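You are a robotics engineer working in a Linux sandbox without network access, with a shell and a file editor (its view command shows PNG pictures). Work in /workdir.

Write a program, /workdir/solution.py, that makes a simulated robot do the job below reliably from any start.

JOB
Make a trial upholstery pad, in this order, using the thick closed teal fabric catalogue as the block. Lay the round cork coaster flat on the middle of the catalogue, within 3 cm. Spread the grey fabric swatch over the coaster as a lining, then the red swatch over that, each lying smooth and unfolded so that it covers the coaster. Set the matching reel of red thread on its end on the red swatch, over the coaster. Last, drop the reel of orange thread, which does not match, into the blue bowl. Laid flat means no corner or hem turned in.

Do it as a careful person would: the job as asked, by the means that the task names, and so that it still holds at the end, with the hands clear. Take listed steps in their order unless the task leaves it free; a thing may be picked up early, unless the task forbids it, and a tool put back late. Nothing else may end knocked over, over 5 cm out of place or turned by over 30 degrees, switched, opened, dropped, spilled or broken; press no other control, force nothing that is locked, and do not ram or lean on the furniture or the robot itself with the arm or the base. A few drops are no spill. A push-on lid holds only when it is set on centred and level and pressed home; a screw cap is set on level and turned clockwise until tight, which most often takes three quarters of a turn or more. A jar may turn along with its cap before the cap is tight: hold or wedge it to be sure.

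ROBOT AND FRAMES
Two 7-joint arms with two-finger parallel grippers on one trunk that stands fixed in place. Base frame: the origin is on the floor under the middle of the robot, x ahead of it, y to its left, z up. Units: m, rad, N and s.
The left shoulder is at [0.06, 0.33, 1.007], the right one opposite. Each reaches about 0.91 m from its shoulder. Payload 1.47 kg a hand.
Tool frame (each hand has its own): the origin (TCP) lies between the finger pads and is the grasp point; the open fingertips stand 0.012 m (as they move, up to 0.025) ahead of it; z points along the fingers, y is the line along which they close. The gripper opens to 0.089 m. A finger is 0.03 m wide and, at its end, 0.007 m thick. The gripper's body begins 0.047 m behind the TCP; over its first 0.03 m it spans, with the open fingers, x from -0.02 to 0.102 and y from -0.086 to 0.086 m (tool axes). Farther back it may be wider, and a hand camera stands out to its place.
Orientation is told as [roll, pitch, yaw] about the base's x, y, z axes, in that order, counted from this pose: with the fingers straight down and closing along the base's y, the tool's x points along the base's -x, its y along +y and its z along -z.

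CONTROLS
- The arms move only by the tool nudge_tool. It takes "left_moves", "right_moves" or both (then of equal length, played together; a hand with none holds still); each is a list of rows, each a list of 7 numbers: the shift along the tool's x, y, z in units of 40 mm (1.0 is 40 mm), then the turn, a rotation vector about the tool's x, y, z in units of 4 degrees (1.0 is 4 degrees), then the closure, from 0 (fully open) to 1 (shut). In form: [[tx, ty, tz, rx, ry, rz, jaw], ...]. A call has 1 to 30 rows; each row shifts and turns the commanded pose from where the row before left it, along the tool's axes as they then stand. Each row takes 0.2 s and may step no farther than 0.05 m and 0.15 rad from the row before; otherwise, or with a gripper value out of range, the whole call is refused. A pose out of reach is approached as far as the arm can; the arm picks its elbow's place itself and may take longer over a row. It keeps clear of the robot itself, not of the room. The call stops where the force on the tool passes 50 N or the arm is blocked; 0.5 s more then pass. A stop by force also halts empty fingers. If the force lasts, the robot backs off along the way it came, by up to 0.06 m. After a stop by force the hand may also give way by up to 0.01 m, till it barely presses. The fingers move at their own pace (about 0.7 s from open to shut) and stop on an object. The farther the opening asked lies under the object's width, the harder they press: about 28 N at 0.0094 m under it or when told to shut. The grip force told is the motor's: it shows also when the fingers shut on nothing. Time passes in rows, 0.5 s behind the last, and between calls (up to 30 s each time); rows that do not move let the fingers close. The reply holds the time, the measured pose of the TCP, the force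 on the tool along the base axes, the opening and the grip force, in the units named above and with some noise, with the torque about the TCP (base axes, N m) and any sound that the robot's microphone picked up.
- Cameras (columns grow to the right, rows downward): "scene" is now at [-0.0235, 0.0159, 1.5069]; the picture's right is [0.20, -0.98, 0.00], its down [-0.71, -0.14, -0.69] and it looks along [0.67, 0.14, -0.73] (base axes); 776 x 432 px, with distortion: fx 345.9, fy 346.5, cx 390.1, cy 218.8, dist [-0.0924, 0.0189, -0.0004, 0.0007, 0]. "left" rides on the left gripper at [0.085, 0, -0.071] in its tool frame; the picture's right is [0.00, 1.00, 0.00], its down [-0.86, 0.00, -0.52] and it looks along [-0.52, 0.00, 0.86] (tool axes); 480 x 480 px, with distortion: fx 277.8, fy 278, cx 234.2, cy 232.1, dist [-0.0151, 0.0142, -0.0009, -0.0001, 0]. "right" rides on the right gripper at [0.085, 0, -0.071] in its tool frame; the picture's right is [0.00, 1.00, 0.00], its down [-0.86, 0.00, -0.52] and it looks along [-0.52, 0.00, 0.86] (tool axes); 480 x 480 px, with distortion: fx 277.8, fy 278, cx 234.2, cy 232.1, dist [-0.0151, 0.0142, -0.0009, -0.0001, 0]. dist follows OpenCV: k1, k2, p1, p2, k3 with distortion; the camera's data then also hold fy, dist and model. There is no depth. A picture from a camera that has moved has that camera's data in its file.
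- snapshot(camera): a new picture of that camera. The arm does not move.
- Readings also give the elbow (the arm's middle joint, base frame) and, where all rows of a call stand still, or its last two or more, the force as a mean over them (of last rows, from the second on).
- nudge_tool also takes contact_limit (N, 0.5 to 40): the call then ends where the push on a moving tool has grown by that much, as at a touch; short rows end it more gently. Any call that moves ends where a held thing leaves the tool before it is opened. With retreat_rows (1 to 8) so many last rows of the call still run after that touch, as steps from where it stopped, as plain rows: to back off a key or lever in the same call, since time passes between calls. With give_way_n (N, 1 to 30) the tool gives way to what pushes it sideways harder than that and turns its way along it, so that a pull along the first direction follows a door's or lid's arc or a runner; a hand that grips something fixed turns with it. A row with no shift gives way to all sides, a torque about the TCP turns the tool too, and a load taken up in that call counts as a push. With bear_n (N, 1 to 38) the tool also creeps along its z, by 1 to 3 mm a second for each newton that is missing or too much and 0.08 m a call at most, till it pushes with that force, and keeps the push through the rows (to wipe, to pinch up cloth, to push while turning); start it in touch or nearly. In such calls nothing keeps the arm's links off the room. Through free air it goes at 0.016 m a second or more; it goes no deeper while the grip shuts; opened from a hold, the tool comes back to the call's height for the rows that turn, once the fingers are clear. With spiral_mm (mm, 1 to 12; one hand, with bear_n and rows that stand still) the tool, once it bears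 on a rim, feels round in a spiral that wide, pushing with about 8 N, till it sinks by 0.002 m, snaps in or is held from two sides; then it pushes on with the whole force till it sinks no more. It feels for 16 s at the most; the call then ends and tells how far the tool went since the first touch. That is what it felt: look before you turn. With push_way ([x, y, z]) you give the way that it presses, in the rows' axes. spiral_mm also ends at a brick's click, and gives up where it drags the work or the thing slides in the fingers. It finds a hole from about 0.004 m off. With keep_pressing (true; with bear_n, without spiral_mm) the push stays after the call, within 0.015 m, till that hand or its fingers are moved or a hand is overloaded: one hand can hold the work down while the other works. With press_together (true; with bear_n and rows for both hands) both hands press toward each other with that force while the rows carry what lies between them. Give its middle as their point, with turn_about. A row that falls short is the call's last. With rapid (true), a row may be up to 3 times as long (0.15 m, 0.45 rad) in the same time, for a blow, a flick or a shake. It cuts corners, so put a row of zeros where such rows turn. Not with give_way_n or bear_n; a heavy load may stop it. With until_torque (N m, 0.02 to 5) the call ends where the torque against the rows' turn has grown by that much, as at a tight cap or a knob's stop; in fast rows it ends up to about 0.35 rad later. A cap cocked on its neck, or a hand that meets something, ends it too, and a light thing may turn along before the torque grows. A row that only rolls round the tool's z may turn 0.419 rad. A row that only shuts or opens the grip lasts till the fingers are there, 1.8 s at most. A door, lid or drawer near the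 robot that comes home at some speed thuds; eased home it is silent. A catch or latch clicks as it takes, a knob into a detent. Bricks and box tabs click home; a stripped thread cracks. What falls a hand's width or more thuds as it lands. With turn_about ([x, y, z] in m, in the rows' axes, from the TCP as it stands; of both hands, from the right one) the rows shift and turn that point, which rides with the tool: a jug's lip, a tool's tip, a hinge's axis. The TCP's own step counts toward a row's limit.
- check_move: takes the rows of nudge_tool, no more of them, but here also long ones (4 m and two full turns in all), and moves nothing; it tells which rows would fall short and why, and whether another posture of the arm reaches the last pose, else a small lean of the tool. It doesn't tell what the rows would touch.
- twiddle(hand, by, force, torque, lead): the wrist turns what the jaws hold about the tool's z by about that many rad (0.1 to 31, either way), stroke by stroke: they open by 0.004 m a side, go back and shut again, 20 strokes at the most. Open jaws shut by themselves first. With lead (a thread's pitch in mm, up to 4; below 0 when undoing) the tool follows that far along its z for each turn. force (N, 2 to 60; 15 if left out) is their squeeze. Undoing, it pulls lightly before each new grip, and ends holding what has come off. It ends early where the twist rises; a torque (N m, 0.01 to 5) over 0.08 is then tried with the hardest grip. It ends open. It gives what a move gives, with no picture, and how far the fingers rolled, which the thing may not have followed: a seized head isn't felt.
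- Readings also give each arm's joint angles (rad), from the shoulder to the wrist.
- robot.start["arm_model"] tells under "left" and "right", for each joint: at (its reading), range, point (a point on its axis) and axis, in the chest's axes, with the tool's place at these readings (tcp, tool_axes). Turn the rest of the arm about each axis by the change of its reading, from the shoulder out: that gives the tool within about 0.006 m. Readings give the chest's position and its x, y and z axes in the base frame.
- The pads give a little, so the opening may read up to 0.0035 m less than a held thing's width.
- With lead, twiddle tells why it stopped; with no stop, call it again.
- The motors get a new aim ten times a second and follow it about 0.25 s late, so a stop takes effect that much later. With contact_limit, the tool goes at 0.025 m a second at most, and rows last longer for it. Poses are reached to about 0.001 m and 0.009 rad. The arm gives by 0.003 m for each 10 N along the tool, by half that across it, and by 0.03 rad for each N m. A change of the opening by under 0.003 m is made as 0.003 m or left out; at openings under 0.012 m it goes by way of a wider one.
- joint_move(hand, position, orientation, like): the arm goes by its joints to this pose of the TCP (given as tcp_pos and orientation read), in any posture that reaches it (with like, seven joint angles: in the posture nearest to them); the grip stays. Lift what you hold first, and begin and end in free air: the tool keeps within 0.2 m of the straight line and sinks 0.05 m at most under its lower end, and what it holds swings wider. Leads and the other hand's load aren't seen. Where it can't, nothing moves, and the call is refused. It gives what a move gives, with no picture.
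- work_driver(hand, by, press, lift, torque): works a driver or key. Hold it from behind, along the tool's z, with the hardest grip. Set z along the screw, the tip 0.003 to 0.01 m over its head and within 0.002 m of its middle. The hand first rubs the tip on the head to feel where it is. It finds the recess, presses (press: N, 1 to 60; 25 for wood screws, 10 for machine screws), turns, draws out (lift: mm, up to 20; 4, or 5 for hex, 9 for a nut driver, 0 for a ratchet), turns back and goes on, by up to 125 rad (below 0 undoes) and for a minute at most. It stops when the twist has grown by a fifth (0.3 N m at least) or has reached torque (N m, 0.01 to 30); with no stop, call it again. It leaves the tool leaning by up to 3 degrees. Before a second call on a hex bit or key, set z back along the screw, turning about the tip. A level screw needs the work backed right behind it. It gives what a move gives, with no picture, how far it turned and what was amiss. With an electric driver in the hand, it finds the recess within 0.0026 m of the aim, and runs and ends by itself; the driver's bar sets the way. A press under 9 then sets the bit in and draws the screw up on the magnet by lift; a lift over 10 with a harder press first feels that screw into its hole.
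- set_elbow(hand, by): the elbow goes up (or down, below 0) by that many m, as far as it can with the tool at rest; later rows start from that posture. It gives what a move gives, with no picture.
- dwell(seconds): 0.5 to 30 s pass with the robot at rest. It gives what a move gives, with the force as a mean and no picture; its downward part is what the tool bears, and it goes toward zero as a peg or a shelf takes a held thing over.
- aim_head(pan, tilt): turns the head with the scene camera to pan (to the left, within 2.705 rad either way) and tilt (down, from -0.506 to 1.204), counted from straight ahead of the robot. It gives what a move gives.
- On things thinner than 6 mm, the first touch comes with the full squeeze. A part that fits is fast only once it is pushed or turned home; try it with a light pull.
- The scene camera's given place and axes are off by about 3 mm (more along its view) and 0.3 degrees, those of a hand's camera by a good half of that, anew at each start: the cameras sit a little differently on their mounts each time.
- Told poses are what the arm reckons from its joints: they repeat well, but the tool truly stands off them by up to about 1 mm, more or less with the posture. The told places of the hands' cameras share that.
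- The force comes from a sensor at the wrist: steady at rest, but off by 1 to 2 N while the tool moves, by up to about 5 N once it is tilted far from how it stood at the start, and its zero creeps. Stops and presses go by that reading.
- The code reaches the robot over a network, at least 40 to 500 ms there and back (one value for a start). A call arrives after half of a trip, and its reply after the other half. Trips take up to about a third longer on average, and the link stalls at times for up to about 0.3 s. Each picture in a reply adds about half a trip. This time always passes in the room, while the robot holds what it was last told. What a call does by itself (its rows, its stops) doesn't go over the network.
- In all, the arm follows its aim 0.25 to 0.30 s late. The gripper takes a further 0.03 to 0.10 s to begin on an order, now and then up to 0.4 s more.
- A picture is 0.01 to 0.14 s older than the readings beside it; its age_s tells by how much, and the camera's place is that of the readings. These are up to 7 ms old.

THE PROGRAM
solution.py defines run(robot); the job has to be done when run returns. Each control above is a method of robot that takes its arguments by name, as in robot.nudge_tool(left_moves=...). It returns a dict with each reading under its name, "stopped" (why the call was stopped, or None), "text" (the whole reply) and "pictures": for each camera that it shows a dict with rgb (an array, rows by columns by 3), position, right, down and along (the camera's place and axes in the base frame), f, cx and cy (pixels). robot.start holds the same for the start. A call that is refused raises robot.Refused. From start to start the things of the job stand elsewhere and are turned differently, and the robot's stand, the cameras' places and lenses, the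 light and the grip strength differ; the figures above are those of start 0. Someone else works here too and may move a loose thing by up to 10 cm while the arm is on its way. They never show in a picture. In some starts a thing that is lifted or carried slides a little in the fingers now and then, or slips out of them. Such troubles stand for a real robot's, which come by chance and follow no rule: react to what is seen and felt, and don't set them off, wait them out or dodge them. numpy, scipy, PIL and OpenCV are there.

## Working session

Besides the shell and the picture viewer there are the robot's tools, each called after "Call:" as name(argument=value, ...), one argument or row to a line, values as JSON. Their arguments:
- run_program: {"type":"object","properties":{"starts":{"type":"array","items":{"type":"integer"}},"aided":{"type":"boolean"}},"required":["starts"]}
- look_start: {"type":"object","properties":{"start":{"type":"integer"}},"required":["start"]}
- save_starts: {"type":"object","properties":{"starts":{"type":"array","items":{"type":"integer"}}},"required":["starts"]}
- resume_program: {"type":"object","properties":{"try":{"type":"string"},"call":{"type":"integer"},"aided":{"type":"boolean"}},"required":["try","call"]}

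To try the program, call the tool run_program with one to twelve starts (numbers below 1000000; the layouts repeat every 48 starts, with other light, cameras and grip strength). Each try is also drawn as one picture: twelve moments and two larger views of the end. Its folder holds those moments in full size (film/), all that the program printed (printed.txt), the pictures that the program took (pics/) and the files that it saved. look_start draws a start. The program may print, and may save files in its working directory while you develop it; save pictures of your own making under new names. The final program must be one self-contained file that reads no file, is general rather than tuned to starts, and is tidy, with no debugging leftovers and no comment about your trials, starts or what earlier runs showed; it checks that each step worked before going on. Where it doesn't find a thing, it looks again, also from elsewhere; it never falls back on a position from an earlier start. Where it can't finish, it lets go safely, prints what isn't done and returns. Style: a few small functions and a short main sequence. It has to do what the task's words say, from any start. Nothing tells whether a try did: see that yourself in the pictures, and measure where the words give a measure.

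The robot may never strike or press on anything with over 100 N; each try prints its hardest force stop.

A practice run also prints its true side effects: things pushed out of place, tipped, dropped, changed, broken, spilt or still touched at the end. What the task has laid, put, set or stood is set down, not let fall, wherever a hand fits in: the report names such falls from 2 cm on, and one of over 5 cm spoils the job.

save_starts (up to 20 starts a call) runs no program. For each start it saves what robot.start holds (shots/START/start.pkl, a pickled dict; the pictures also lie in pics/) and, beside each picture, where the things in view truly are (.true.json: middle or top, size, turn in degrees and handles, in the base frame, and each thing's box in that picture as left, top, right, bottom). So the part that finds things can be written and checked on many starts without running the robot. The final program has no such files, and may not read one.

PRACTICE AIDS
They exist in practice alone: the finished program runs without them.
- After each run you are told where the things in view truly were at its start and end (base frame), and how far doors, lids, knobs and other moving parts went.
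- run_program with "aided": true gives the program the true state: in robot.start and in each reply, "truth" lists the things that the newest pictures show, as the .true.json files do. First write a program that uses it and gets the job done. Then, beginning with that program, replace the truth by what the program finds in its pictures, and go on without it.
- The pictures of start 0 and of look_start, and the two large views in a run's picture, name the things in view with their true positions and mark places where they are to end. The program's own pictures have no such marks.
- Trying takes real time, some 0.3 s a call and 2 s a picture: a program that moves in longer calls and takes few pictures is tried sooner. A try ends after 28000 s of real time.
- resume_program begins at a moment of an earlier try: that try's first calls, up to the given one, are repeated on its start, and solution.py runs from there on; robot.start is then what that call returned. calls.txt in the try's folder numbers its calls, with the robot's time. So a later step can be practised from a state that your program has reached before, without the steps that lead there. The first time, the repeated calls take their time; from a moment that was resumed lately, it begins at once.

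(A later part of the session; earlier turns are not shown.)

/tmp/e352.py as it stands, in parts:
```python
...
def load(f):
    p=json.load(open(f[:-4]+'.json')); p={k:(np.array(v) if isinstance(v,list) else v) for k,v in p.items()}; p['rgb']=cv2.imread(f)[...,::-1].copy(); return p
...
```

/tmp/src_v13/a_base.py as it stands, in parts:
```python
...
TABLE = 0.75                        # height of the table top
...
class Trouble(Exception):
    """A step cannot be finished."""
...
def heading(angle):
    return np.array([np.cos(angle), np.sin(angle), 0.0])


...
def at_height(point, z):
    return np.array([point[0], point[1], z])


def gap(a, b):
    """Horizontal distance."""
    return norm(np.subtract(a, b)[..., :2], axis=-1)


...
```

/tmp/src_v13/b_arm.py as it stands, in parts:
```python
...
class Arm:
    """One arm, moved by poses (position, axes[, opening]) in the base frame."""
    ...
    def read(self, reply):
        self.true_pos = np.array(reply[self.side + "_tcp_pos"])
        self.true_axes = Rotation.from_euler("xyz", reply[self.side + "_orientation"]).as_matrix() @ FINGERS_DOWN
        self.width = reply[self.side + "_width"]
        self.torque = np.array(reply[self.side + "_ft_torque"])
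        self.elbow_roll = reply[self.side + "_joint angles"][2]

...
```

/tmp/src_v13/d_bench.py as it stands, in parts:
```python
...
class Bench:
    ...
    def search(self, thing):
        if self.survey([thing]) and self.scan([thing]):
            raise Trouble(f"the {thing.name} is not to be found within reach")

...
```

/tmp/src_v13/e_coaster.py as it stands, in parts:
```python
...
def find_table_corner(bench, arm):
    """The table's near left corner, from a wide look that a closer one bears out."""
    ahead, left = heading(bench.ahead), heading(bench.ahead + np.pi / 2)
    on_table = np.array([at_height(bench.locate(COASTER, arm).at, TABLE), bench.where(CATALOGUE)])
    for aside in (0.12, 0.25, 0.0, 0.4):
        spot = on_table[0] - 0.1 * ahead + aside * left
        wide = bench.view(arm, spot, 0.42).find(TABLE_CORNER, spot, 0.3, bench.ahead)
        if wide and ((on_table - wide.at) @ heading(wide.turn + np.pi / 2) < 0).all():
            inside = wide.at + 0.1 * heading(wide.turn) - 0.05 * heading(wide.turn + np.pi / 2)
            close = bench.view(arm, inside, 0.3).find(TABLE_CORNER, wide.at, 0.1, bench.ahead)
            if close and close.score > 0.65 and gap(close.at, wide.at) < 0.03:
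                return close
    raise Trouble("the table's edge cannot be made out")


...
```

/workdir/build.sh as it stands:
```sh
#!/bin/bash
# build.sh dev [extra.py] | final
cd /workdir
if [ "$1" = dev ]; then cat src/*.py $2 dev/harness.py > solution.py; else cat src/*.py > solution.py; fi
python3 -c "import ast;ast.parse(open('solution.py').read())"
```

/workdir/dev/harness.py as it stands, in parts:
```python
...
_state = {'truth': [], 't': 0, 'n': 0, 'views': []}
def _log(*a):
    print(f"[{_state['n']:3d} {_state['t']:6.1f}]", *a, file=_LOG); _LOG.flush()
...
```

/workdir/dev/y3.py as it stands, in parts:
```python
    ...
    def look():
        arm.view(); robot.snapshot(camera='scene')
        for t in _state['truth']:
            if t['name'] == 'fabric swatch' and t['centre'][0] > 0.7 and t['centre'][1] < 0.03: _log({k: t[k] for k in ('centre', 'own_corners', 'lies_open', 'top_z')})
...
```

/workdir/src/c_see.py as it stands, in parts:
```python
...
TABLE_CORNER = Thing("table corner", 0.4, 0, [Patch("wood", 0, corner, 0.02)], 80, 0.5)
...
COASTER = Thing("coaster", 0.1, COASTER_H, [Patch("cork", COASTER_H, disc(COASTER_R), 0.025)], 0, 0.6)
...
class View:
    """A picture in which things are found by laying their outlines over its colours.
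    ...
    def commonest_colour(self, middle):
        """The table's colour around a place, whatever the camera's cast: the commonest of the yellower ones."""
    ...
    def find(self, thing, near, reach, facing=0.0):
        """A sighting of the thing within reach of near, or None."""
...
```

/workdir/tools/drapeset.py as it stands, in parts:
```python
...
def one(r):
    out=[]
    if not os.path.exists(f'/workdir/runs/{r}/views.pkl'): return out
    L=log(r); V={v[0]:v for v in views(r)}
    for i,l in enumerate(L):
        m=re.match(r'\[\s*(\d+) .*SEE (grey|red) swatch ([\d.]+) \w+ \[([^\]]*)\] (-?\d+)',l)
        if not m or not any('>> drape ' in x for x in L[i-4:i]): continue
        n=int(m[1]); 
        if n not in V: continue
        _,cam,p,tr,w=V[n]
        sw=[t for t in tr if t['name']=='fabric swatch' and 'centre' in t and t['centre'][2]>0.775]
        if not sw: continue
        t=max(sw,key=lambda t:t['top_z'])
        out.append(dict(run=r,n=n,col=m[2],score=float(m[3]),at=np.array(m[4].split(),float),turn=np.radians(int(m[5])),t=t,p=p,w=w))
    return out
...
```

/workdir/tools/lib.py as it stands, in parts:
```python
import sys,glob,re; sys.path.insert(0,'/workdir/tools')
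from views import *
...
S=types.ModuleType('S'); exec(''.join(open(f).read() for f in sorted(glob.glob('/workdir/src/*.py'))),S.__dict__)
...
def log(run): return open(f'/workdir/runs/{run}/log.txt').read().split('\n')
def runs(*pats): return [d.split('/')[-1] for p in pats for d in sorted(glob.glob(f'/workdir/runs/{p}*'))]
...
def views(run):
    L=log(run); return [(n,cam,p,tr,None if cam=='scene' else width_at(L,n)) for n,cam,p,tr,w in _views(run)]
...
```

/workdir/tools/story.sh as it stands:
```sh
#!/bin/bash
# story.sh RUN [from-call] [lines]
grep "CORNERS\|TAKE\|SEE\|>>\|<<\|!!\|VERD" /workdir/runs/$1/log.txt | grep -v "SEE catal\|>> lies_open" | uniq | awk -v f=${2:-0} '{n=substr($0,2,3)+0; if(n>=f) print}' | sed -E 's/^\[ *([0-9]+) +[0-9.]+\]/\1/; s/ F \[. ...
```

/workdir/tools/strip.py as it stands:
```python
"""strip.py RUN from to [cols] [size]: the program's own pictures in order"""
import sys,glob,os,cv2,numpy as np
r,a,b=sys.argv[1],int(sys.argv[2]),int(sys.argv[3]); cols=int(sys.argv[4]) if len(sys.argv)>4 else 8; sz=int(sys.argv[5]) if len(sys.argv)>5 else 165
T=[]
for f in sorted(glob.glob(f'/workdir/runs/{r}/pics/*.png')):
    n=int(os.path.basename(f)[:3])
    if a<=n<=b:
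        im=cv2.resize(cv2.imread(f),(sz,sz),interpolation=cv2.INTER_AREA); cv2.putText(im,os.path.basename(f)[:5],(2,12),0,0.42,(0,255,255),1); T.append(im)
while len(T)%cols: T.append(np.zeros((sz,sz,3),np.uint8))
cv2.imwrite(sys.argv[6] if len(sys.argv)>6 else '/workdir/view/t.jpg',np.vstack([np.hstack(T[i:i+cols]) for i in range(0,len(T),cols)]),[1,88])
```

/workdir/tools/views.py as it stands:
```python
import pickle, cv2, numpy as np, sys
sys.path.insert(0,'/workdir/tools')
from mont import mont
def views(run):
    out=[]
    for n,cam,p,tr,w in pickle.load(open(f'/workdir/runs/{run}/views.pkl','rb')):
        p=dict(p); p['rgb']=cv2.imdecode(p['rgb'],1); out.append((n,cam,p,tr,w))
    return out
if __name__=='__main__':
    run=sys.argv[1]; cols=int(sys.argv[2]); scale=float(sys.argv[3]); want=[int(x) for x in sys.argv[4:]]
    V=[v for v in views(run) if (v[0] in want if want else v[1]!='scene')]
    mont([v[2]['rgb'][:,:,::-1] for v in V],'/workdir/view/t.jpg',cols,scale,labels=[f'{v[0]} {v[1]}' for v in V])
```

View /workdir/view/t.jpg

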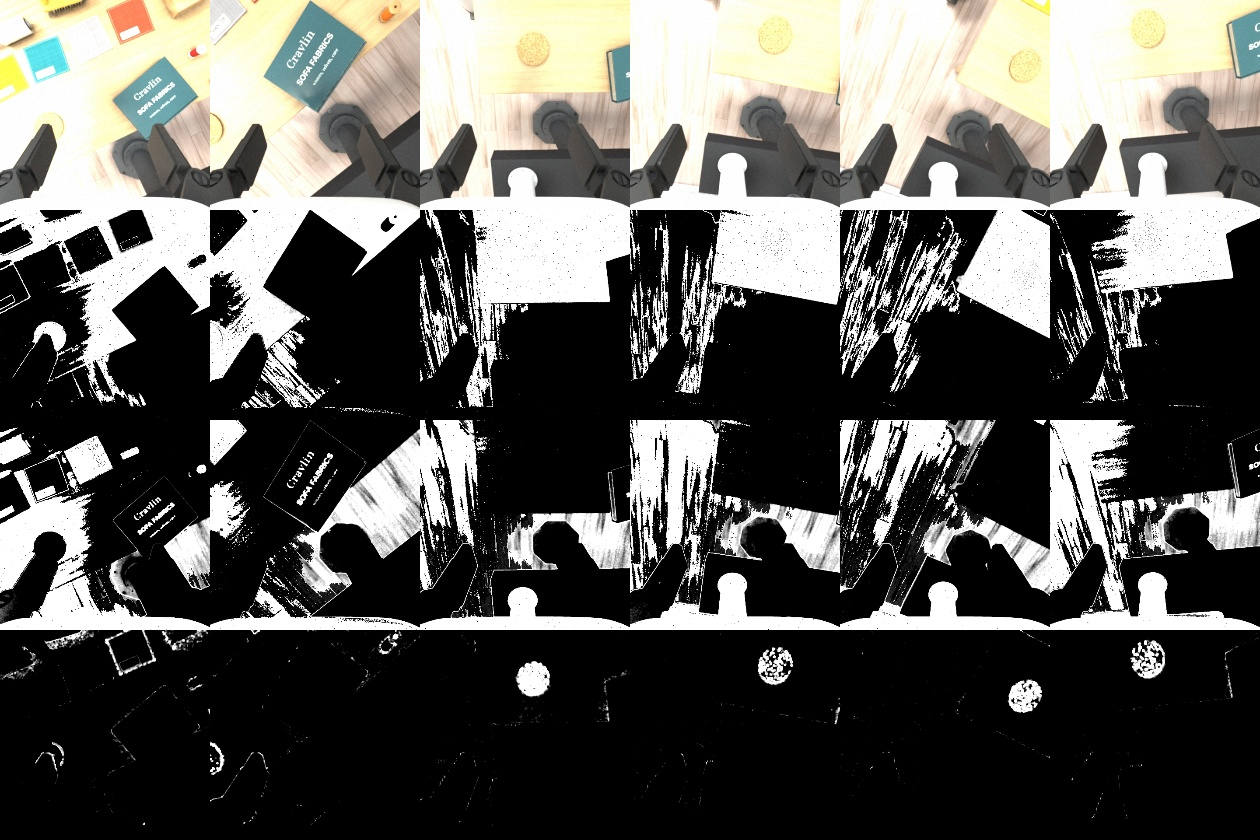

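```bash
cd /workdir && cat > /tmp/gain.py <<'EOF'

_picture = Arm.picture
_gain = {}
def _bright(self):
    p = dict(_picture(self))
    if self.side not in _gain:
        w = View(p, np.zeros(3), self.width).commonest_colour(at_height(0.7 * heading(self.robot.start["head pan, tilt"][0]), TABLE))
        level = np.exp(w[2]) - 8
        if level > 240: _gain['off'] = True
        _gain[self.side] = 1.0 if 'off' in _gain else (235 + int(level) % 5 * 8) / level
        _log('GAIN', self.side, round(level), round(_gain[self.side] * level))
    p['rgb'] = np.clip(p['rgb'] * _gain[self.side], 0, 255).astype(np.uint8)
    return p
Arm.picture = _bright
EOF
./build.sh dev /tmp/gain.py
```

```text
(no output)
```

Call:
run_program(
  starts=[352,8001,8002,8003,8004,8005],
  aided=true,
)

```text
start 352: the program ran to its end; ended at 55 s after 33 calls; force stops 0; side effects: none; picture: runs/101_start352/film.png
truly, at the start (base frame, m): coaster middle [0.583, 0.29, 0.753], turned -127.0 degrees; fabric catalogue middle [0.519, -0.074, 0.764], turned -75.0 degrees; fabric swatch middle [0.796, 0.039, 0.751], its own corners [[0.729, 0.103, 0.751], [0.733, -0.026, 0.751], [0.862, -0.024, 0.751], [0.858, 0.105, 0.751]], 100% lying open; coaster top [0.583, 0.29, 0.756], turned -127.0 degrees; fabric swatch middle [0.796, -0.121, 0.751], its own corners [[0.734, -0.053, 0.752], [0.728, -0.182, 0.751], [0.857, -0.189, 0.751], [0.863, -0.06, 0.751]], 100% lying open; thread spool middle [0.599, -0.262, 0.771], turned -164.0 degrees; thread spool middle [0.482, -0.29, 0.771], turned -104.0 degrees; slop bowl middle [0.56, -0.465, 0.793], turned -39.0 degrees; fabric catalogue cover middle [0.522, -0.074, 0.776], turned to -0.0 degrees (shut 0.0, open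 178.0)
truly, at the end (base frame, m): coaster middle [0.583, 0.29, 0.753], turned -127.0 degrees; fabric catalogue middle [0.519, -0.074, 0.764], turned -75.0 degrees; fabric swatch middle [0.796, 0.039, 0.751], its own corners [[0.729, 0.103, 0.751], [0.733, -0.026, 0.751], [0.862, -0.024, 0.751], [0.858, 0.105, 0.751]], 100% lying open; coaster top [0.583, 0.29, 0.756], turned -127.0 degrees; fabric swatch middle [0.796, -0.121, 0.751], its own corners [[0.734, -0.053, 0.752], [0.728, -0.182, 0.751], [0.857, -0.189, 0.751], [0.863, -0.06, 0.751]], 100% lying open; thread spool middle [0.599, -0.262, 0.771], turned -164.0 degrees; thread spool middle [0.482, -0.29, 0.771], turned -104.0 degrees; slop bowl middle [0.56, -0.465, 0.793], turned -39.0 degrees
truly, parts that move: fabric catalogue cover turns from 0 (shut) to 178 (open) degrees: -0 at the start, -0 to -0 on the way, -0 at the end; sewing drawer slides from 0 (shut) to 320 (open) mm: 0 at the start, 0 to 0 on the way, 0 at the end; sticky lint roll turns from 0 (shut) to 360 (open) degrees: -0 at the start, -0 to -0 on the way, -0 at the end
Stopped: the table's edge cannot be made out. Not done: lay the coaster on the catalogue; spread the grey swatch; spread the red swatch; stand the red reel on the pad; drop the orange reel into the bowl.

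start 8001: the program ran to its end; ended at 335 s after 173 calls; force stops 0; side effects: none; picture: runs/101_start8001/film.png
truly, at the start (base frame, m): coaster middle [0.63, 0.405, 0.753], turned -122.0 degrees; fabric catalogue middle [0.545, 0.043, 0.764], turned -152.0 degrees; fabric swatch middle [0.796, 0.089, 0.751], its own corners [[0.729, 0.153, 0.751], [0.733, 0.024, 0.751], [0.862, 0.026, 0.751], [0.858, 0.155, 0.751]], 100% lying open; coaster top [0.63, 0.405, 0.756], turned -122.0 degrees; fabric swatch middle [0.796, -0.071, 0.751], its own corners [[0.734, -0.002, 0.752], [0.728, -0.132, 0.751], [0.857, -0.139, 0.751], [0.863, -0.009, 0.751]], 100% lying open; thread spool middle [0.478, -0.122, 0.771], turned -57.0 degrees; thread spool middle [0.614, -0.15, 0.771], turned -77.0 degrees; slop bowl middle [0.553, -0.564, 0.793], turned -124.0 degrees; fabric catalogue cover middle [0.547, 0.04, 0.776], turned to -0.0 degrees (shut 0.0, open 178.0)
truly, at the end (base frame, m): fabric catalogue middle [0.545, 0.043, 0.764], turned -152.0 degrees; fabric swatch middle [0.546, 0.045, 0.783], its own corners [[0.577, 0.132, 0.779], [0.461, 0.074, 0.779], [0.514, -0.038, 0.779], [0.631, 0.015, 0.779]], 100% lying open; coaster top [0.55, 0.044, 0.784], turned -101.0 degrees; fabric swatch middle [0.551, 0.043, 0.785], its own corners [[0.461, 0.055, 0.78], [0.539, -0.046, 0.779], [0.642, 0.031, 0.779], [0.56, 0.132, 0.78]], 100% lying open; thread spool middle [0.549, 0.043, 0.808], turned -91.0 degrees; thread spool middle [0.552, -0.563, 0.777], turned -127.0 degrees; slop bowl middle [0.553, -0.564, 0.793], turned -124.0 degrees
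truly, parts that move: fabric catalogue cover turns from 0 (shut) to 178 (open) degrees: -0 at the start, -0 to -0 on the way, -0 at the end; sewing drawer slides from 0 (shut) to 320 (open) mm: 0 at the start, 0 to 0 on the way, 0 at the end; sticky lint roll turns from 0 (shut) to 360 (open) degrees: -0 at the start, -0 to -0 on the way, -0 at the end; dial turns from 0 (shut) to 355 (open) degrees: 0 at the start, 0 to 0 on the way, 0 at the end; linen drawer slides from 0 (shut) to 320 (open) mm: 0 at the start, 0 to 0 on the way, 0 at the end; iron heat dial turns from 0 (shut) to 270 (open) degrees: 0 at the start, 0 to 0 on the way, 0 at the end

start 8002: the program ran to its end; ended at 907 s after 462 calls; force stops 0; side effects: none; picture: runs/101_start8002/film.png
truly, at the start (base frame, m): coaster middle [0.517, 0.38, 0.753], turned 85.0 degrees; fabric catalogue middle [0.587, -0.053, 0.764], turned -159.0 degrees; fabric swatch middle [0.796, 0.039, 0.751], its own corners [[0.729, 0.103, 0.751], [0.733, -0.026, 0.751], [0.862, -0.024, 0.751], [0.858, 0.105, 0.751]], 100% lying open; coaster top [0.517, 0.38, 0.756], turned 85.0 degrees; fabric swatch middle [0.796, -0.121, 0.751], its own corners [[0.734, -0.053, 0.752], [0.728, -0.182, 0.751], [0.857, -0.189, 0.751], [0.863, -0.06, 0.751]], 100% lying open; thread spool middle [0.689, -0.359, 0.771], turned -135.0 degrees; thread spool middle [0.561, -0.388, 0.771], turned 176.0 degrees; slop bowl middle [0.58, -0.581, 0.793], turned 174.0 degrees; fabric catalogue cover middle [0.589, -0.056, 0.776], turned to -0.0 degrees (shut 0.0, open 178.0)
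truly, at the end (base frame, m): fabric catalogue middle [0.588, -0.05, 0.764], turned -158.0 degrees; fabric swatch middle [0.591, -0.053, 0.783], its own corners [[0.513, -0.005, 0.779], [0.544, -0.131, 0.779], [0.669, -0.099, 0.779], [0.635, 0.024, 0.779]], 100% lying open; coaster top [0.59, -0.053, 0.784], turned 117.0 degrees; fabric swatch middle [0.777, -0.125, 0.756], its own corners [[0.691, -0.136, 0.763], [0.794, -0.206, 0.756], [0.864, -0.109, 0.751], [0.755, -0.103, 0.752]], 83% lying open; thread spool middle [0.689, -0.359, 0.771], turned -135.0 degrees; thread spool middle [0.561, -0.388, 0.771], turned 176.0 degrees; slop bowl middle [0.58, -0.581, 0.793], turned 174.0 degrees
truly, parts that move: fabric catalogue cover turns from 0 (shut) to 178 (open) degrees: -0 at the start, -0 to -0 on the way, -0 at the end; sewing drawer slides from 0 (shut) to 320 (open) mm: 0 at the start, 0 to 0 on the way, 0 at the end; sticky lint roll turns from 0 (shut) to 360 (open) degrees: -0 at the start, -0 to -0 on the way, -0 at the end; dial turns from 0 (shut) to 355 (open) degrees: 0 at the start, 0 to 0 on the way, 0 at the end
Stopped: the red swatch does not come to its place. Not done: spread the red swatch; stand the red reel on the pad; drop the orange reel into the bowl.

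start 8003: the program ran to its end; ended at 48 s after 26 calls; force stops 0; side effects: none; picture: runs/101_start8003/film.png
truly, at the start (base frame, m): coaster middle [0.652, 0.364, 0.753], turned -45.0 degrees; fabric catalogue middle [0.617, -0.039, 0.764], turned -88.0 degrees; fabric swatch middle [0.796, 0.089, 0.751], its own corners [[0.729, 0.153, 0.751], [0.733, 0.024, 0.751], [0.862, 0.026, 0.751], [0.858, 0.155, 0.751]], 100% lying open; coaster top [0.652, 0.364, 0.756], turned -45.0 degrees; fabric swatch middle [0.796, -0.071, 0.751], its own corners [[0.734, -0.003, 0.752], [0.728, -0.132, 0.751], [0.857, -0.139, 0.751], [0.863, -0.01, 0.751]], 100% lying open; thread spool middle [0.509, -0.239, 0.771], turned -77.0 degrees; thread spool middle [0.687, -0.186, 0.771], turned -9.0 degrees; slop bowl middle [0.574, -0.454, 0.793], turned -9.0 degrees; fabric catalogue cover middle [0.621, -0.039, 0.776], turned to -0.0 degrees (shut 0.0, open 178.0); spare sofa leg middle [0.8, -0.26, 0.879], turned -86.0 degrees
truly, at the end (base frame, m): coaster middle [0.652, 0.364, 0.753], turned -45.0 degrees; fabric catalogue middle [0.617, -0.039, 0.764], turned -88.0 degrees; fabric swatch middle [0.796, 0.089, 0.751], its own corners [[0.729, 0.153, 0.751], [0.733, 0.024, 0.751], [0.862, 0.026, 0.751], [0.858, 0.155, 0.751]], 100% lying open; coaster top [0.652, 0.364, 0.756], turned -45.0 degrees; fabric swatch middle [0.796, -0.071, 0.751], its own corners [[0.734, -0.003, 0.752], [0.728, -0.132, 0.751], [0.857, -0.139, 0.751], [0.863, -0.01, 0.751]], 100% lying open; thread spool middle [0.509, -0.239, 0.771], turned -77.0 degrees; thread spool middle [0.687, -0.186, 0.771], turned -9.0 degrees; slop bowl middle [0.574, -0.454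, 0.793], turned -9.0 degrees
truly, parts that move: fabric catalogue cover turns from 0 (shut) to 178 (open) degrees: -0 at the start, -0 to -0 on the way, -0 at the end; sewing drawer slides from 0 (shut) to 320 (open) mm: 0 at the start, 0 to 0 on the way, 0 at the end; sticky lint roll turns from 0 (shut) to 360 (open) degrees: -0 at the start, -0 to -0 on the way, -0 at the end
Stopped: the table's edge cannot be made out. Not done: lay the coaster on the catalogue; spread the grey swatch; spread the red swatch; stand the red reel on the pad; drop the orange reel into the bowl.

start 8004: the program ran to its end; ended at 37 s after 25 calls; force stops 0; side effects: none; picture: runs/101_start8004/film.png
truly, at the start (base frame, m): coaster middle [0.457, 0.42, 0.753], turned 0.0 degrees; fabric catalogue middle [0.467, 0.145, 0.764], turned 102.0 degrees; fabric swatch middle [0.746, 0.139, 0.751], its own corners [[0.679, 0.203, 0.751], [0.683, 0.074, 0.751], [0.812, 0.076, 0.751], [0.808, 0.205, 0.751]], 100% lying open; coaster top [0.457, 0.42, 0.756], turned 0.0 degrees; fabric swatch middle [0.746, -0.021, 0.751], its own corners [[0.684, 0.047, 0.752], [0.678, -0.082, 0.751], [0.807, -0.089, 0.751], [0.813, 0.04, 0.751]], 100% lying open; thread spool middle [0.624, -0.071, 0.771], turned 162.0 degrees; thread spool middle [0.574, -0.127, 0.771], turned -162.0 degrees; slop bowl middle [0.513, -0.284, 0.793], turned -114.0 degrees; fabric catalogue cover middle [0.464, 0.144, 0.776], turned to -0.0 degrees (shut 0.0, open 178.0)
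truly, at the end (base frame, m): coaster middle [0.457, 0.42, 0.753], turned 0.0 degrees; fabric catalogue middle [0.467, 0.145, 0.764], turned 102.0 degrees; fabric swatch middle [0.746, 0.139, 0.751], its own corners [[0.679, 0.203, 0.751], [0.683, 0.074, 0.751], [0.812, 0.076, 0.751], [0.808, 0.205, 0.751]], 100% lying open; coaster top [0.457, 0.42, 0.756], turned 0.0 degrees; fabric swatch middle [0.746, -0.021, 0.751], its own corners [[0.684, 0.047, 0.752], [0.678, -0.082, 0.751], [0.807, -0.089, 0.751], [0.813, 0.04, 0.751]], 100% lying open; thread spool middle [0.624, -0.071, 0.771], turned 162.0 degrees; thread spool middle [0.574, -0.127, 0.771], turned -162.0 degrees; slop bowl middle [0.513, -0.284, 0.793], turned -114.0 degrees
truly, parts that move: fabric catalogue cover turns from 0 (shut) to 178 (open) degrees: -0 at the start, -0 to -0 on the way, -0 at the end; sewing drawer slides from 0 (shut) to 320 (open) mm: 0 at the start, 0 to 0 on the way, 0 at the end
Stopped: the table's edge cannot be made out. Not done: lay the coaster on the catalogue; spread the grey swatch; spread the red swatch; stand the red reel on the pad; drop the orange reel into the bowl.

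start 8005: the program ran to its end; ended at 40 s after 27 calls; force stops 0; side effects: none; picture: runs/101_start8005/film.png
truly, at the start (base frame, m): coaster middle [0.626, 0.381, 0.753], turned 128.0 degrees; fabric catalogue middle [0.562, 0.063, 0.764], turned 74.0 degrees; fabric swatch middle [0.796, 0.089, 0.751], its own corners [[0.729, 0.153, 0.751], [0.733, 0.024, 0.751], [0.862, 0.026, 0.751], [0.858, 0.155, 0.751]], 100% lying open; coaster top [0.626, 0.381, 0.756], turned 128.0 degrees; fabric swatch middle [0.796, -0.071, 0.751], its own corners [[0.734, -0.002, 0.752], [0.728, -0.132, 0.751], [0.857, -0.139, 0.751], [0.863, -0.009, 0.751]], 100% lying open; thread spool middle [0.702, -0.259, 0.771], turned 39.0 degrees; thread spool middle [0.453, -0.156, 0.771], turned 18.0 degrees; slop bowl middle [0.599, -0.47, 0.793], turned -110.0 degrees; fabric catalogue cover middle [0.559, 0.064, 0.776], turned to -0.0 degrees (shut 0.0, open 178.0)
truly, at the end (base frame, m): coaster middle [0.626, 0.381, 0.753], turned 128.0 degrees; fabric catalogue middle [0.562, 0.063, 0.764], turned 74.0 degrees; fabric swatch middle [0.796, 0.089, 0.751], its own corners [[0.729, 0.153, 0.751], [0.733, 0.024, 0.751], [0.862, 0.026, 0.751], [0.858, 0.155, 0.751]], 100% lying open; coaster top [0.626, 0.381, 0.756], turned 128.0 degrees; fabric swatch middle [0.796, -0.071, 0.751], its own corners [[0.734, -0.002, 0.752], [0.728, -0.132, 0.751], [0.857, -0.139, 0.751], [0.863, -0.009, 0.751]], 100% lying open; thread spool middle [0.702, -0.259, 0.771], turned 39.0 degrees; thread spool middle [0.453, -0.156, 0.771], turned 18.0 degrees; slop bowl middle [0.599, -0.47, 0.793], turned -110.0 degrees
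truly, parts that move: fabric catalogue cover turns from 0 (shut) to 178 (open) degrees: -0 at the start, -0 to -0 on the way, -0 at the end; sewing drawer slides from 0 (shut) to 320 (open) mm: 0 at the start, 0 to 0 on the way, 0 at the end; sticky lint roll turns from 0 (shut) to 360 (open) degrees: -0 at the start, -0 to -0 on the way, -0 at the end
Stopped: the table's edge cannot be made out. Not done: lay the coaster on the catalogue; spread the grey swatch; spread the red swatch; stand the red reel on the pad; drop the orange reel into the bowl.
```

```bash
cd /workdir && cat /tmp/src_v13/*.py > solution.py && md5sum solution.py && for r in 352 8003 8004 8005; do echo == $r; grep "GAIN\|table corner" runs/101_start$r/log.txt | cut -c1-170; done; grep GAIN runs/101_start800[12]/log.txt; sed -n 35,45p dev/harness.py
cat > /tmp/e2.py <<'EOF'
import sys,pickle; sys.path.insert(0,'/workdir/tools')
from lib import *
rows=[]
for r in ('352','8003','8004','8005'):
    V=pickle.load(open(f'/workdir/runs/101_start{r}/views.pkl','rb'))
    g=[l for l in log('101_start'+r) if 'GAIN left' in l][0].split()[-2:]; g=float(g[1])/float(g[0])
    ims=[]
    for n,cam,p,tr,w in V:
        if cam!='left': continue
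        im=cv2.imdecode(p['rgb'],1)[...,::-1]; im=np.clip(im*g,0,255).astype(np.uint8)
        im=cv2.resize(im,(160,160)); cv2.putText(im,f'{r} {n}',(2,12),0,0.45,(255,0,0),1); ims.append(im)
    ims=ims[-8:]
    while len(ims)<8: ims.append(np.zeros((160,160,3),np.uint8))
    rows.append(np.hstack(ims))
cv2.imwrite('/workdir/view/t.jpg',np.vstack(rows))
EOF
python3 /tmp/e2.py
```

```text
603505424d381aa5aec88fcb7fc49e75  solution.py
== 352
[  9   20.6] GAIN left 254 254
[ 15   28.8] SEE table corner 0.64 ok [0.44  0.468 0.75 ] 1 
[ 17   30.9] SEE table corner 0.62 ok [0.443 0.48  0.75 ] -1 
[ 19   33.1] SEE table corner 0.84 ok [0.441 0.474 0.75 ] -0 
[ 21   36.1] SEE table corner 0.54 ok [0.442 0.48  0.75 ] -0 
[ 23   38.4] SEE table corner 0.54 ok [0.439 0.375 0.75 ] 1 
[ 25   41.2] SEE table corner 0.55 ok [0.441 0.384 0.75 ] -0 
[ 27   44.3] SEE table corner 0.51 ok [0.53  0.484 0.75 ] -0 
[ 29   47.8] SEE table corner 0.71 ok [0.441 0.473 0.75 ] -0 
== 8003
[  8   18.7] GAIN left 148 251
[ 14   27.4] SEE table corner 0.42 NO [0.451 0.5   0.75 ] -10 
[ 16   30.0] SEE table corner 0.39 NO [0.591 0.416 0.75 ] -1 
[ 18   32.9] SEE table corner 0.45 NO [0.443 0.392 0.75 ] 5 
[ 20   36.4] SEE table corner 0.53 ok [0.722 0.617 0.75 ] -13 
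[ 22   39.9] SEE table corner 0.38 NO [0.638 0.558 0.75 ] -25 
== 8004
[  8   17.6] GAIN left 157 243
[ 14   23.9] SEE table corner 0.46 NO [0.391 0.505 0.75 ] -0 
[ 16   25.6] SEE table corner 0.51 ok [0.412 0.48  0.75 ] 1 
[ 18   28.1] SEE table corner 0.49 NO [0.395 0.467 0.75 ] -0 
[ 20   30.3] SEE table corner 0.33 NO [0.356 0.275 0.75 ] 3 
[ 22   33.4] SEE table corner 0.38 NO [0.316 0.673 0.75 ] 39 
== 8005
[  8   18.4] GAIN left 172 251
[ 14   24.9] SEE table corner 0.67 ok [0.445 0.518 0.75 ] 1 
[ 16   26.9] SEE table corner 0.63 ok [0.442 0.523 0.75 ] 1 
[ 18   29.0] SEE table corner 0.53 ok [0.546 0.526 0.75 ] 1 
[ 20   31.4] SEE table corner 0.82 ok [0.443 0.522 0.75 ] -0 
[ 22   33.6] SEE table corner 0.58 ok [0.445 0.317 0.75 ] -0 
[ 24   36.4] SEE table corner 0.48 NO [0.59  0.534 0.75 ] -1 
runs/101_start8001/log.txt:[  8   18.5] GAIN left 186 243
runs/101_start8001/log.txt:[ 94  181.3] GAIN right 167 243
runs/101_start8002/log.txt:[  9   18.5] GAIN left 171 235
runs/101_start8002/log.txt:[ 84  157.6] GAIN right 143 259
def _spy_find(self, thing, near, reach, facing=0.0):
    f = _find(self, thing._replace(least_score=0), near, reach, facing)
    ts = [t for t in _state['truth'] if t['name'] == _NAMES.get(thing.name) and 'centre' in t]
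    note = ''
    if ts:
        t = min(ts, key=lambda t: gap(t['centre'], f.at))
        note = f"err {np.round((f.at - t['centre'])[:2] * 1000)} " + ' '.join(f'{k}={t[k]}' for k in ('centre', 'tilt', 'lies_open', 'top_z') if k in t)
    _log('SEE', thing.name, f'{f.score:.2f}', 'ok' if f.score >= thing.least_score else 'NO', f.at, f'{np.degrees(f.turn):.0f}', note)
    return f if f.score >= thing.least_score else None
View.find = _spy_find
def _trace(name):
```

View /workdir/view/t.jpg

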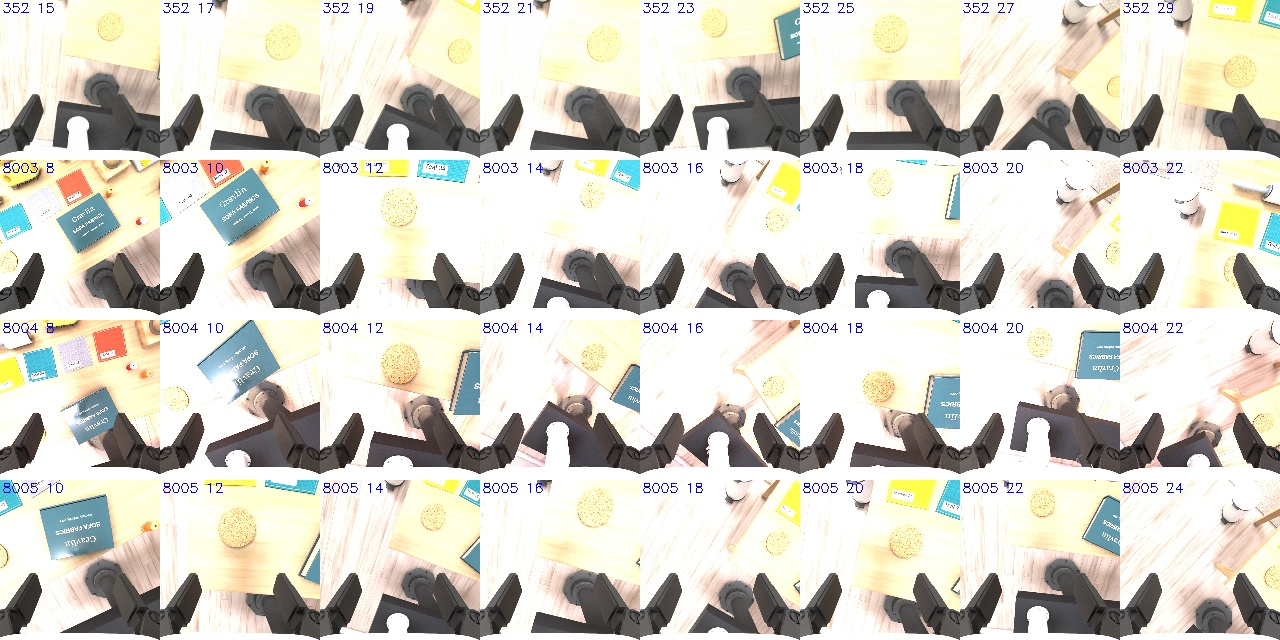

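```bash
cd /workdir && cat > /tmp/e3.py <<'EOF'
import sys,pickle,time; sys.path.insert(0,'/workdir/tools')
from lib import *
E=[]
t0=time.time()
for r in runs('101','097','093','087'):
    if time.time()-t0>100: break
    if not os.path.exists(f'/workdir/runs/{r}/views.pkl') or not os.path.exists(f'/workdir/runs/{r}/pics/000_scene.json'): continue
    L=log(r)
    vec=lambda l: np.array([float(x) for x in re.search(r'(ok|NO) \[([^\]]*)\]',l)[2].split()])
    cs=[l for l in L if 'SEE table corner' in l]
    best=max(cs,key=lambda l: float(l.split('corner ')[1].split()[0]))
    n0=int(cs[0][1:4]); co=[l for l in L if 'SEE coaster' in l and int(l[1:4])<=n0][-1]
    V=pickle.load(open(f'/workdir/runs/{r}/views.pkl','rb'))
    n,cam,p,tr,w=[v for v in V if v[1]=='scene'][0]
    p=dict(p); p['rgb']=cv2.imdecode(p['rgb'],1)
    sc=json.load(open(f'/workdir/runs/{r}/pics/000_scene.json')); a=np.arctan2(p['along'][1],p['along'][0])
    mid=np.array([0.7*np.cos(a),0.7*np.sin(a),0.75])
    v=S.View(p,S.View(p,np.zeros(3)).commonest_colour(mid))
    hand_co=S.at_height(vec(co),0.75)
    spot=hand_co-0.1*S.heading(a)+0.12*S.heading(a+np.pi/2)
    f=v.find(S.TABLE_CORNER._replace(least_score=0),spot,0.3,a)
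    c=v.find(S.COASTER._replace(least_score=0),hand_co,0.04,a)
    R=np.array([S.heading(f.turn),S.heading(f.turn+np.pi/2)])
    e=R@(f.at-vec(best))*1000; e2=R@(f.at+hand_co-c.at-vec(best))*1000
    print(r,'hand',best.split('corner ')[1][:4],'head %.2f'%f.score,e.round(),'coaster %.2f'%c.score,e2.round(),'turn',round(np.degrees(f.turn)),best.split(']')[-1])
EOF
timeout 170 python3 /tmp/e3.py
```

```text
101_start352 hand 0.84 head 0.55 [-257.  -62.] coaster 0.81 [-259.  -67.] turn 41  -0 
101_start8001 hand 0.81 head 0.58 [  57. -145.] coaster 0.79 [  62. -142.] turn -46  -1 
101_start8002 hand 0.85 head 0.64 [-17.   4.] coaster 0.76 [-19.  -0.] turn 0  -0 
101_start8003 hand 0.53 head 0.72 [ 130. -119.] coaster 0.82 [ 132. -121.] turn 5  -13 
101_start8004 hand 0.51 head 0.62 [-48.  94.] coaster 0.78 [-37.  92.] turn -2  1 
101_start8005 hand 0.82 head 0.60 [-14.  -7.] coaster 0.74 [-14.  -1.] turn -1  -0 
097_start280 hand 0.95 head 0.63 [-21.   1.] coaster 0.83 [-13.  -0.] turn -1  -0 
097_start315 hand 0.96 head 0.68 [-12.   1.] coaster 0.70 [-14.  -1.] turn -2  -1 
097_start321 hand 0.86 head 0.60 [-18.  -7.] coaster 0.74 [-18.  -3.] turn 1  0 
097_start7011 hand 0.97 head 0.59 [-25.  -2.] coaster 0.85 [-13.  -2.] turn -1  -0 
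097_start7013 hand 0.96 head 0.60 [-26. -12.] coaster 0.72 [-14.  -5.] turn -3  -1 
097_start7014 hand 0.91 head 0.62 [ 276. -126.] coaster 0.78 [ 271. -125.] turn -7  -0 
097_start7015 hand 0.96 head 0.63 [-15.  -1.] coaster 0.64 [-21.  -5.] turn 0  -0 
097_start7016 hand 0.96 head 0.58 [-22.  -4.] coaster 0.64 [-6.  5.] turn -2  0 
097_start7019 hand 0.94 head 0.51 [131. -23.] coaster 0.77 [133. -11.] turn 0  0 
097_start7021 hand 0.93 head 0.59 [-9. -5.] coaster 0.87 [-13.   0.] turn 0  0 
097_start7023 hand 0.97 head 0.54 [ -92. -476.] coaster 0.00 [ -21. -481.] turn 49  44 
097_start7025 hand 0.96 head 0.56 [-17.  -1.] coaster 0.81 [-13.   1.] turn -2  0 
093_start6013 hand 0.78 head 0.68 [-13.   0.] coaster 0.80 [-19.   0.] turn 2  -0 
093_start6014 hand 0.96 head 0.69 [-11.   1.] coaster 0.82 [-11.   1.] turn -1  -0 
093_start6015 hand 0.97 head 0.54 [ -79. -460.] coaster 0.00 [ -24. -464.] turn 49  44 
093_start6016 hand 0.96 head 0.57 [-10.   2.] coaster 0.78 [-14.   2.] turn -2  0 
093_start6017 hand 0.97 head 0.63 [-14.  -5.] coaster 0.72 [-13.  -1.] turn -2  0 
093_start6018 hand 0.89 head 0.59 [-27. -11.] coaster 0.80 [-12.  -3.] turn -1  -0 
093_start6019 hand 0.88 head 0.63 [-11.  10.] coaster 0.69 [-21.   2.] turn 0  0 
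093_start6020 hand 0.96 head 0.72 [ 219. -329.] coaster 0.67 [ 222. -331.] turn -1  0 
093_start6021 hand 0.91 head 0.56 [-265.  -66.] coaster 0.80 [-265.  -66.] turn 41  -1 
093_start6022 hand 0.87 head 0.56 [-11.  -2.] coaster 0.86 [-10.   1.] turn -2  0 
093_start6023 hand 0.94 head 0.65 [-19.  -4.] coaster 0.76 [-17.  -6.] turn 0  -1 
093_start6024 hand 0.96 head 0.59 [ 68. -89.] coaster 0.85 [  67. -100.] turn -47  0 
087_start6001 hand 0.88 head 0.58 [-6. -6.] coaster 0.84 [-16.   2.] turn 0  -1 
087_start6002 hand 0.89 head 0.64 [-19.   3.] coaster 0.76 [-21.  -1.] turn -1  -0 
087_start6003 hand 0.96 head 0.60 [-19.   6.] coaster 0.84 [-17.   3.] turn -1  -1 
087_start6004 hand 0.88 head 0.63 [-13.  -8.] coaster 0.80 [-14.  -4.] turn 0  -0 
087_start6005 hand 0.96 head 0.67 [-24.  -5.] coaster 0.76 [-12.  -2.] turn -1  -0 
087_start6006 hand 0.91 head 0.63 [-28.  -1.] coaster 0.81 [-14.  -4.] turn -1  -1 
087_start6007 hand 0.96 head 0.68 [-20.  -9.] coaster 0.74 [-17.  -1.] turn 0  -0 
087_start6008 hand 0.89 head 0.59 [  66. -137.] coaster 0.75 [  61. -134.] turn -48  -0 
087_start6009 hand 0.95 head 0.55 [ 55. -68.] coaster 0.85 [ 61. -66.] turn -42  -1 
087_start6010 hand 0.96 head 0.70 [ 221. -337.] coaster 0.73 [ 221. -334.] turn 0  -0 
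087_start6011 hand 0.95 head 0.55 [-10.  -6.] coaster 0.72 [-14.  -2.] turn -3  0 
087_start6012 hand 0.95 head 0.52 [243. -19.] coaster 0.82 [245.  -9.] turn 1  -0 
```

```bash
cd /workdir && python3 - <<'EOF'
p='src/e_coaster.py'; s=open(p).read()
old='''            if close and close.score > 0.65 and gap(close.at, wide.at) < 0.03:
                return close
'''
new='''            for look, tolerance in (close, 0.03), (wide, 0.015):
                if close and look.score > 0.65 and gap(close.at, wide.at) < tolerance:
                    return look
'''
assert old in s
open(p,'w').write(s.replace(old,new))
EOF
cat > /tmp/limit.py <<'EOF'

_picture = Arm.picture
def _limited(self):
    if _state['n'] > 230: raise Trouble('call limit')
    return _picture(self)
Arm.picture = _limited
EOF
./build.sh dev /tmp/limit.py
```

```text
(no output)
```

Call:
run_program(
  starts=[352],
  aided=true,
)

```text
start 352: the program ran to its end; ended at 307 s after 167 calls; force stops 0; side effects: none; picture: runs/102_start352/film.png
truly, at the start (base frame, m): coaster middle [0.583, 0.29, 0.753], turned -127.0 degrees; fabric catalogue middle [0.519, -0.074, 0.764], turned -75.0 degrees; fabric swatch middle [0.796, 0.039, 0.751], its own corners [[0.729, 0.103, 0.751], [0.733, -0.026, 0.751], [0.862, -0.024, 0.751], [0.858, 0.105, 0.751]], 100% lying open; coaster top [0.583, 0.29, 0.756], turned -127.0 degrees; fabric swatch middle [0.796, -0.121, 0.751], its own corners [[0.734, -0.053, 0.752], [0.728, -0.182, 0.751], [0.857, -0.189, 0.751], [0.863, -0.06, 0.751]], 100% lying open; thread spool middle [0.599, -0.262, 0.771], turned -164.0 degrees; thread spool middle [0.482, -0.29, 0.771], turned -104.0 degrees; slop bowl middle [0.56, -0.465, 0.793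], turned -39.0 degrees; fabric catalogue cover middle [0.522, -0.074, 0.776], turned to -0.0 degrees (shut 0.0, open 178.0)
truly, at the end (base frame, m): coaster middle [0.522, -0.073, 0.781], turned -93.0 degrees; fabric catalogue middle [0.519, -0.075, 0.764], turned -75.0 degrees; fabric swatch middle [0.792, -0.13, 0.754], its own corners [[0.712, -0.092, 0.751], [0.758, -0.213, 0.751], [0.816, -0.157, 0.756], [0.83, -0.049, 0.751]], 93% lying open; coaster top [0.522, -0.073, 0.784], turned -93.0 degrees; fabric swatch middle [0.788, -0.134, 0.757], its own corners [[0.72, -0.076, 0.753], [0.732, -0.204, 0.752], [0.859, -0.19, 0.763], [0.844, -0.065, 0.753]], 100% lying open; thread spool middle [0.599, -0.262, 0.771], turned -164.0 degrees; thread spool middle [0.482, -0.29, 0.771], turned -104.0 degrees; slop bowl middle [0.56, -0.465, 0.793], turned -39.0 degrees
truly, parts that move: fabric catalogue cover turns from 0 (shut) to 178 (open) degrees: -0 at the start, -0 to -0 on the way, -0 at the end; sewing drawer slides from 0 (shut) to 320 (open) mm: 0 at the start, 0 to 0 on the way, 0 at the end; sticky lint roll turns from 0 (shut) to 360 (open) degrees: -0 at the start, -0 to -0 on the way, -0 at the end; dial turns from 0 (shut) to 355 (open) degrees: 0 at the start, 0 to 0 on the way, 0 at the end
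Stopped: the grey swatch is not to be found within reach. Not done: spread the red swatch; stand the red reel on the pad; drop the orange reel into the bowl.
```

```bash
cd /workdir && cat /tmp/src_v13/*.py > solution.py && md5sum solution.py && tools/story.sh 102_start352 68 75; python3 tools/strip.py 102_start352 78 300 10 128
```

```text
603505424d381aa5aec88fcb7fc49e75  solution.py
69 >> drape 
72 SEE grey swatch 0.78 ok [ 0.529 -0.066  0.778] 296 err [1. 1.] [0.528, -0.067, 0.787] o0.93 t0.804
72 >> peel_off 
73 >> drape 
76 SEE grey swatch 0.78 ok [ 0.522 -0.067  0.778] 296 err [2. 1.] [0.52, -0.068, 0.787] o0.93 t0.805
76 << drape_over_coaster True
76 >> release_and_pat 
92 SEE grey swatch 0.76 ok [ 0.521 -0.073  0.778] 27 err [-1. -2.] [0.522, -0.071, 0.783] o1.0 t0.789
92 << lies_open True
92 >> persist red swatch
96 SEE red swatch 0.76 ok [ 0.794 -0.122  0.75 ] -2 err [-2. -1.] [0.796, -0.121, 0.751] o1.0 t0.752
96 << lies_open True
96 TAKE area 0.86
96 TAKE [ 0.796 -0.082  0.75 ] way 88 side 1 extra 0.0
96 >> reach_for_hem 
100 SEE red swatch 0.52 ok [ 0.796 -0.119  0.75 ] -2 err [-1.  1.] [0.797, -0.12, 0.751] o1.0 t0.752
100 >> pinch_up 
101 >> peel_off 
102 >> drape_over_coaster 
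104 >> drape 
107 SEE red swatch 0.66 ok [ 0.52  -0.069  0.778] 286 err [-1.  2.] [0.521, -0.071, 0.783] o1.0 t0.787
107 << drape_over_coaster True
107 >> release_and_pat 
122 SEE red swatch 0.64 ok [ 0.518 -0.069  0.778] 18 err [-4.  1.] [0.522, -0.07, 0.783] o1.0 t0.788
122 << lies_open False
122 TAKE area 0.73
122 TAKE [ 0.464 -0.027  0.778] way 142 side -1.8 extra 0.028
122 >> reach_for_hem 
129 >> pinch_up 
130 >> peel_off 
131 >> put_back 
131 >> drape 
133 >> release_and_pat 
139 >> persist grey swatch
143 SEE grey swatch 0.34 ok [ 0.421 -0.136  0.778] -41 err [-367.   -2.] [0.788, -0.134, 0.757] o1.0 t0.772
143 SEE grey swatch 0.34 ok [ 0.402 -0.145  0.75 ] 42 err [-386.  -11.] [0.788, -0.134, 0.757] o1.0 t0.772
148 SEE grey swatch 0.49 ok [0.338 0.157 0.75 ] 2 err [-450.  291.] [0.788, -0.134, 0.757] o1.0 t0.772
148 SEE grey swatch 0.49 NO [0.338 0.157 0.75 ] 2 err [-450.  291.] [0.788, -0.134, 0.757] o1.0 t0.772
151 SEE grey swatch 0.40 ok [0.373 0.352 0.75 ] 2 err [-419.  482.] [0.792, -0.13, 0.754] o0.93 t0.767
151 SEE grey swatch 0.40 NO [0.373 0.352 0.75 ] 2 err [-419.  482.] [0.792, -0.13, 0.754] o0.93 t0.767
153 SEE grey swatch 0.39 ok [0.896 0.469 0.75 ] -18 err [100. 110.] [0.796, 0.359, 0.751] o1.0 t0.752
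153 SEE grey swatch 0.39 NO [0.896 0.469 0.75 ] -18 err [100. 110.] [0.796, 0.359, 0.751] o1.0 t0.752
155 SEE grey swatch 0.50 ok [0.271 0.143 0.75 ] 1 err [-517.  277.] [0.788, -0.134, 0.757] o1.0 t0.772
155 SEE grey swatch 0.50 NO [0.271 0.143 0.75 ] 1 err [-517.  277.] [0.788, -0.134, 0.757] o1.0 t0.772
160 SEE grey swatch 0.30 NO [ 0.539 -0.065  0.75 ] 17 err [-249.   69.] [0.788, -0.134, 0.757] o1.0 t0.772
162 SEE grey swatch 0.50 ok [ 0.442 -0.145  0.75 ] 28 err [-346.  -11.] [0.788, -0.134, 0.757] o1.0 t0.772
162 SEE grey swatch 0.50 NO [ 0.442 -0.145  0.75 ] 28 err [-346.  -11.] [0.788, -0.134, 0.757] o1.0 t0.772
164 SEE grey swatch 0.43 ok [ 0.374 -0.44   0.75 ] -0 err [-414. -306.] [0.788, -0.134, 0.757] o1.0 t0.772
164 SEE grey swatch 0.43 NO [ 0.374 -0.44   0.75 ] -0 err [-414. -306.] [0.788, -0.134, 0.757] o1.0 t0.772
164 << RAISED persist Trouble('the grey swatch is not to be found within reach')
164 << RAISED put_back Trouble('the grey swatch is not to be found within reach')
164 << RAISED persist Trouble('the grey swatch is not to be found within reach')
167 VERDICT BAD coaster 4 | reel 204 tilt 0 | bowl 192 | setbacks 3 slips 0 drapes 4 pinches 3
```

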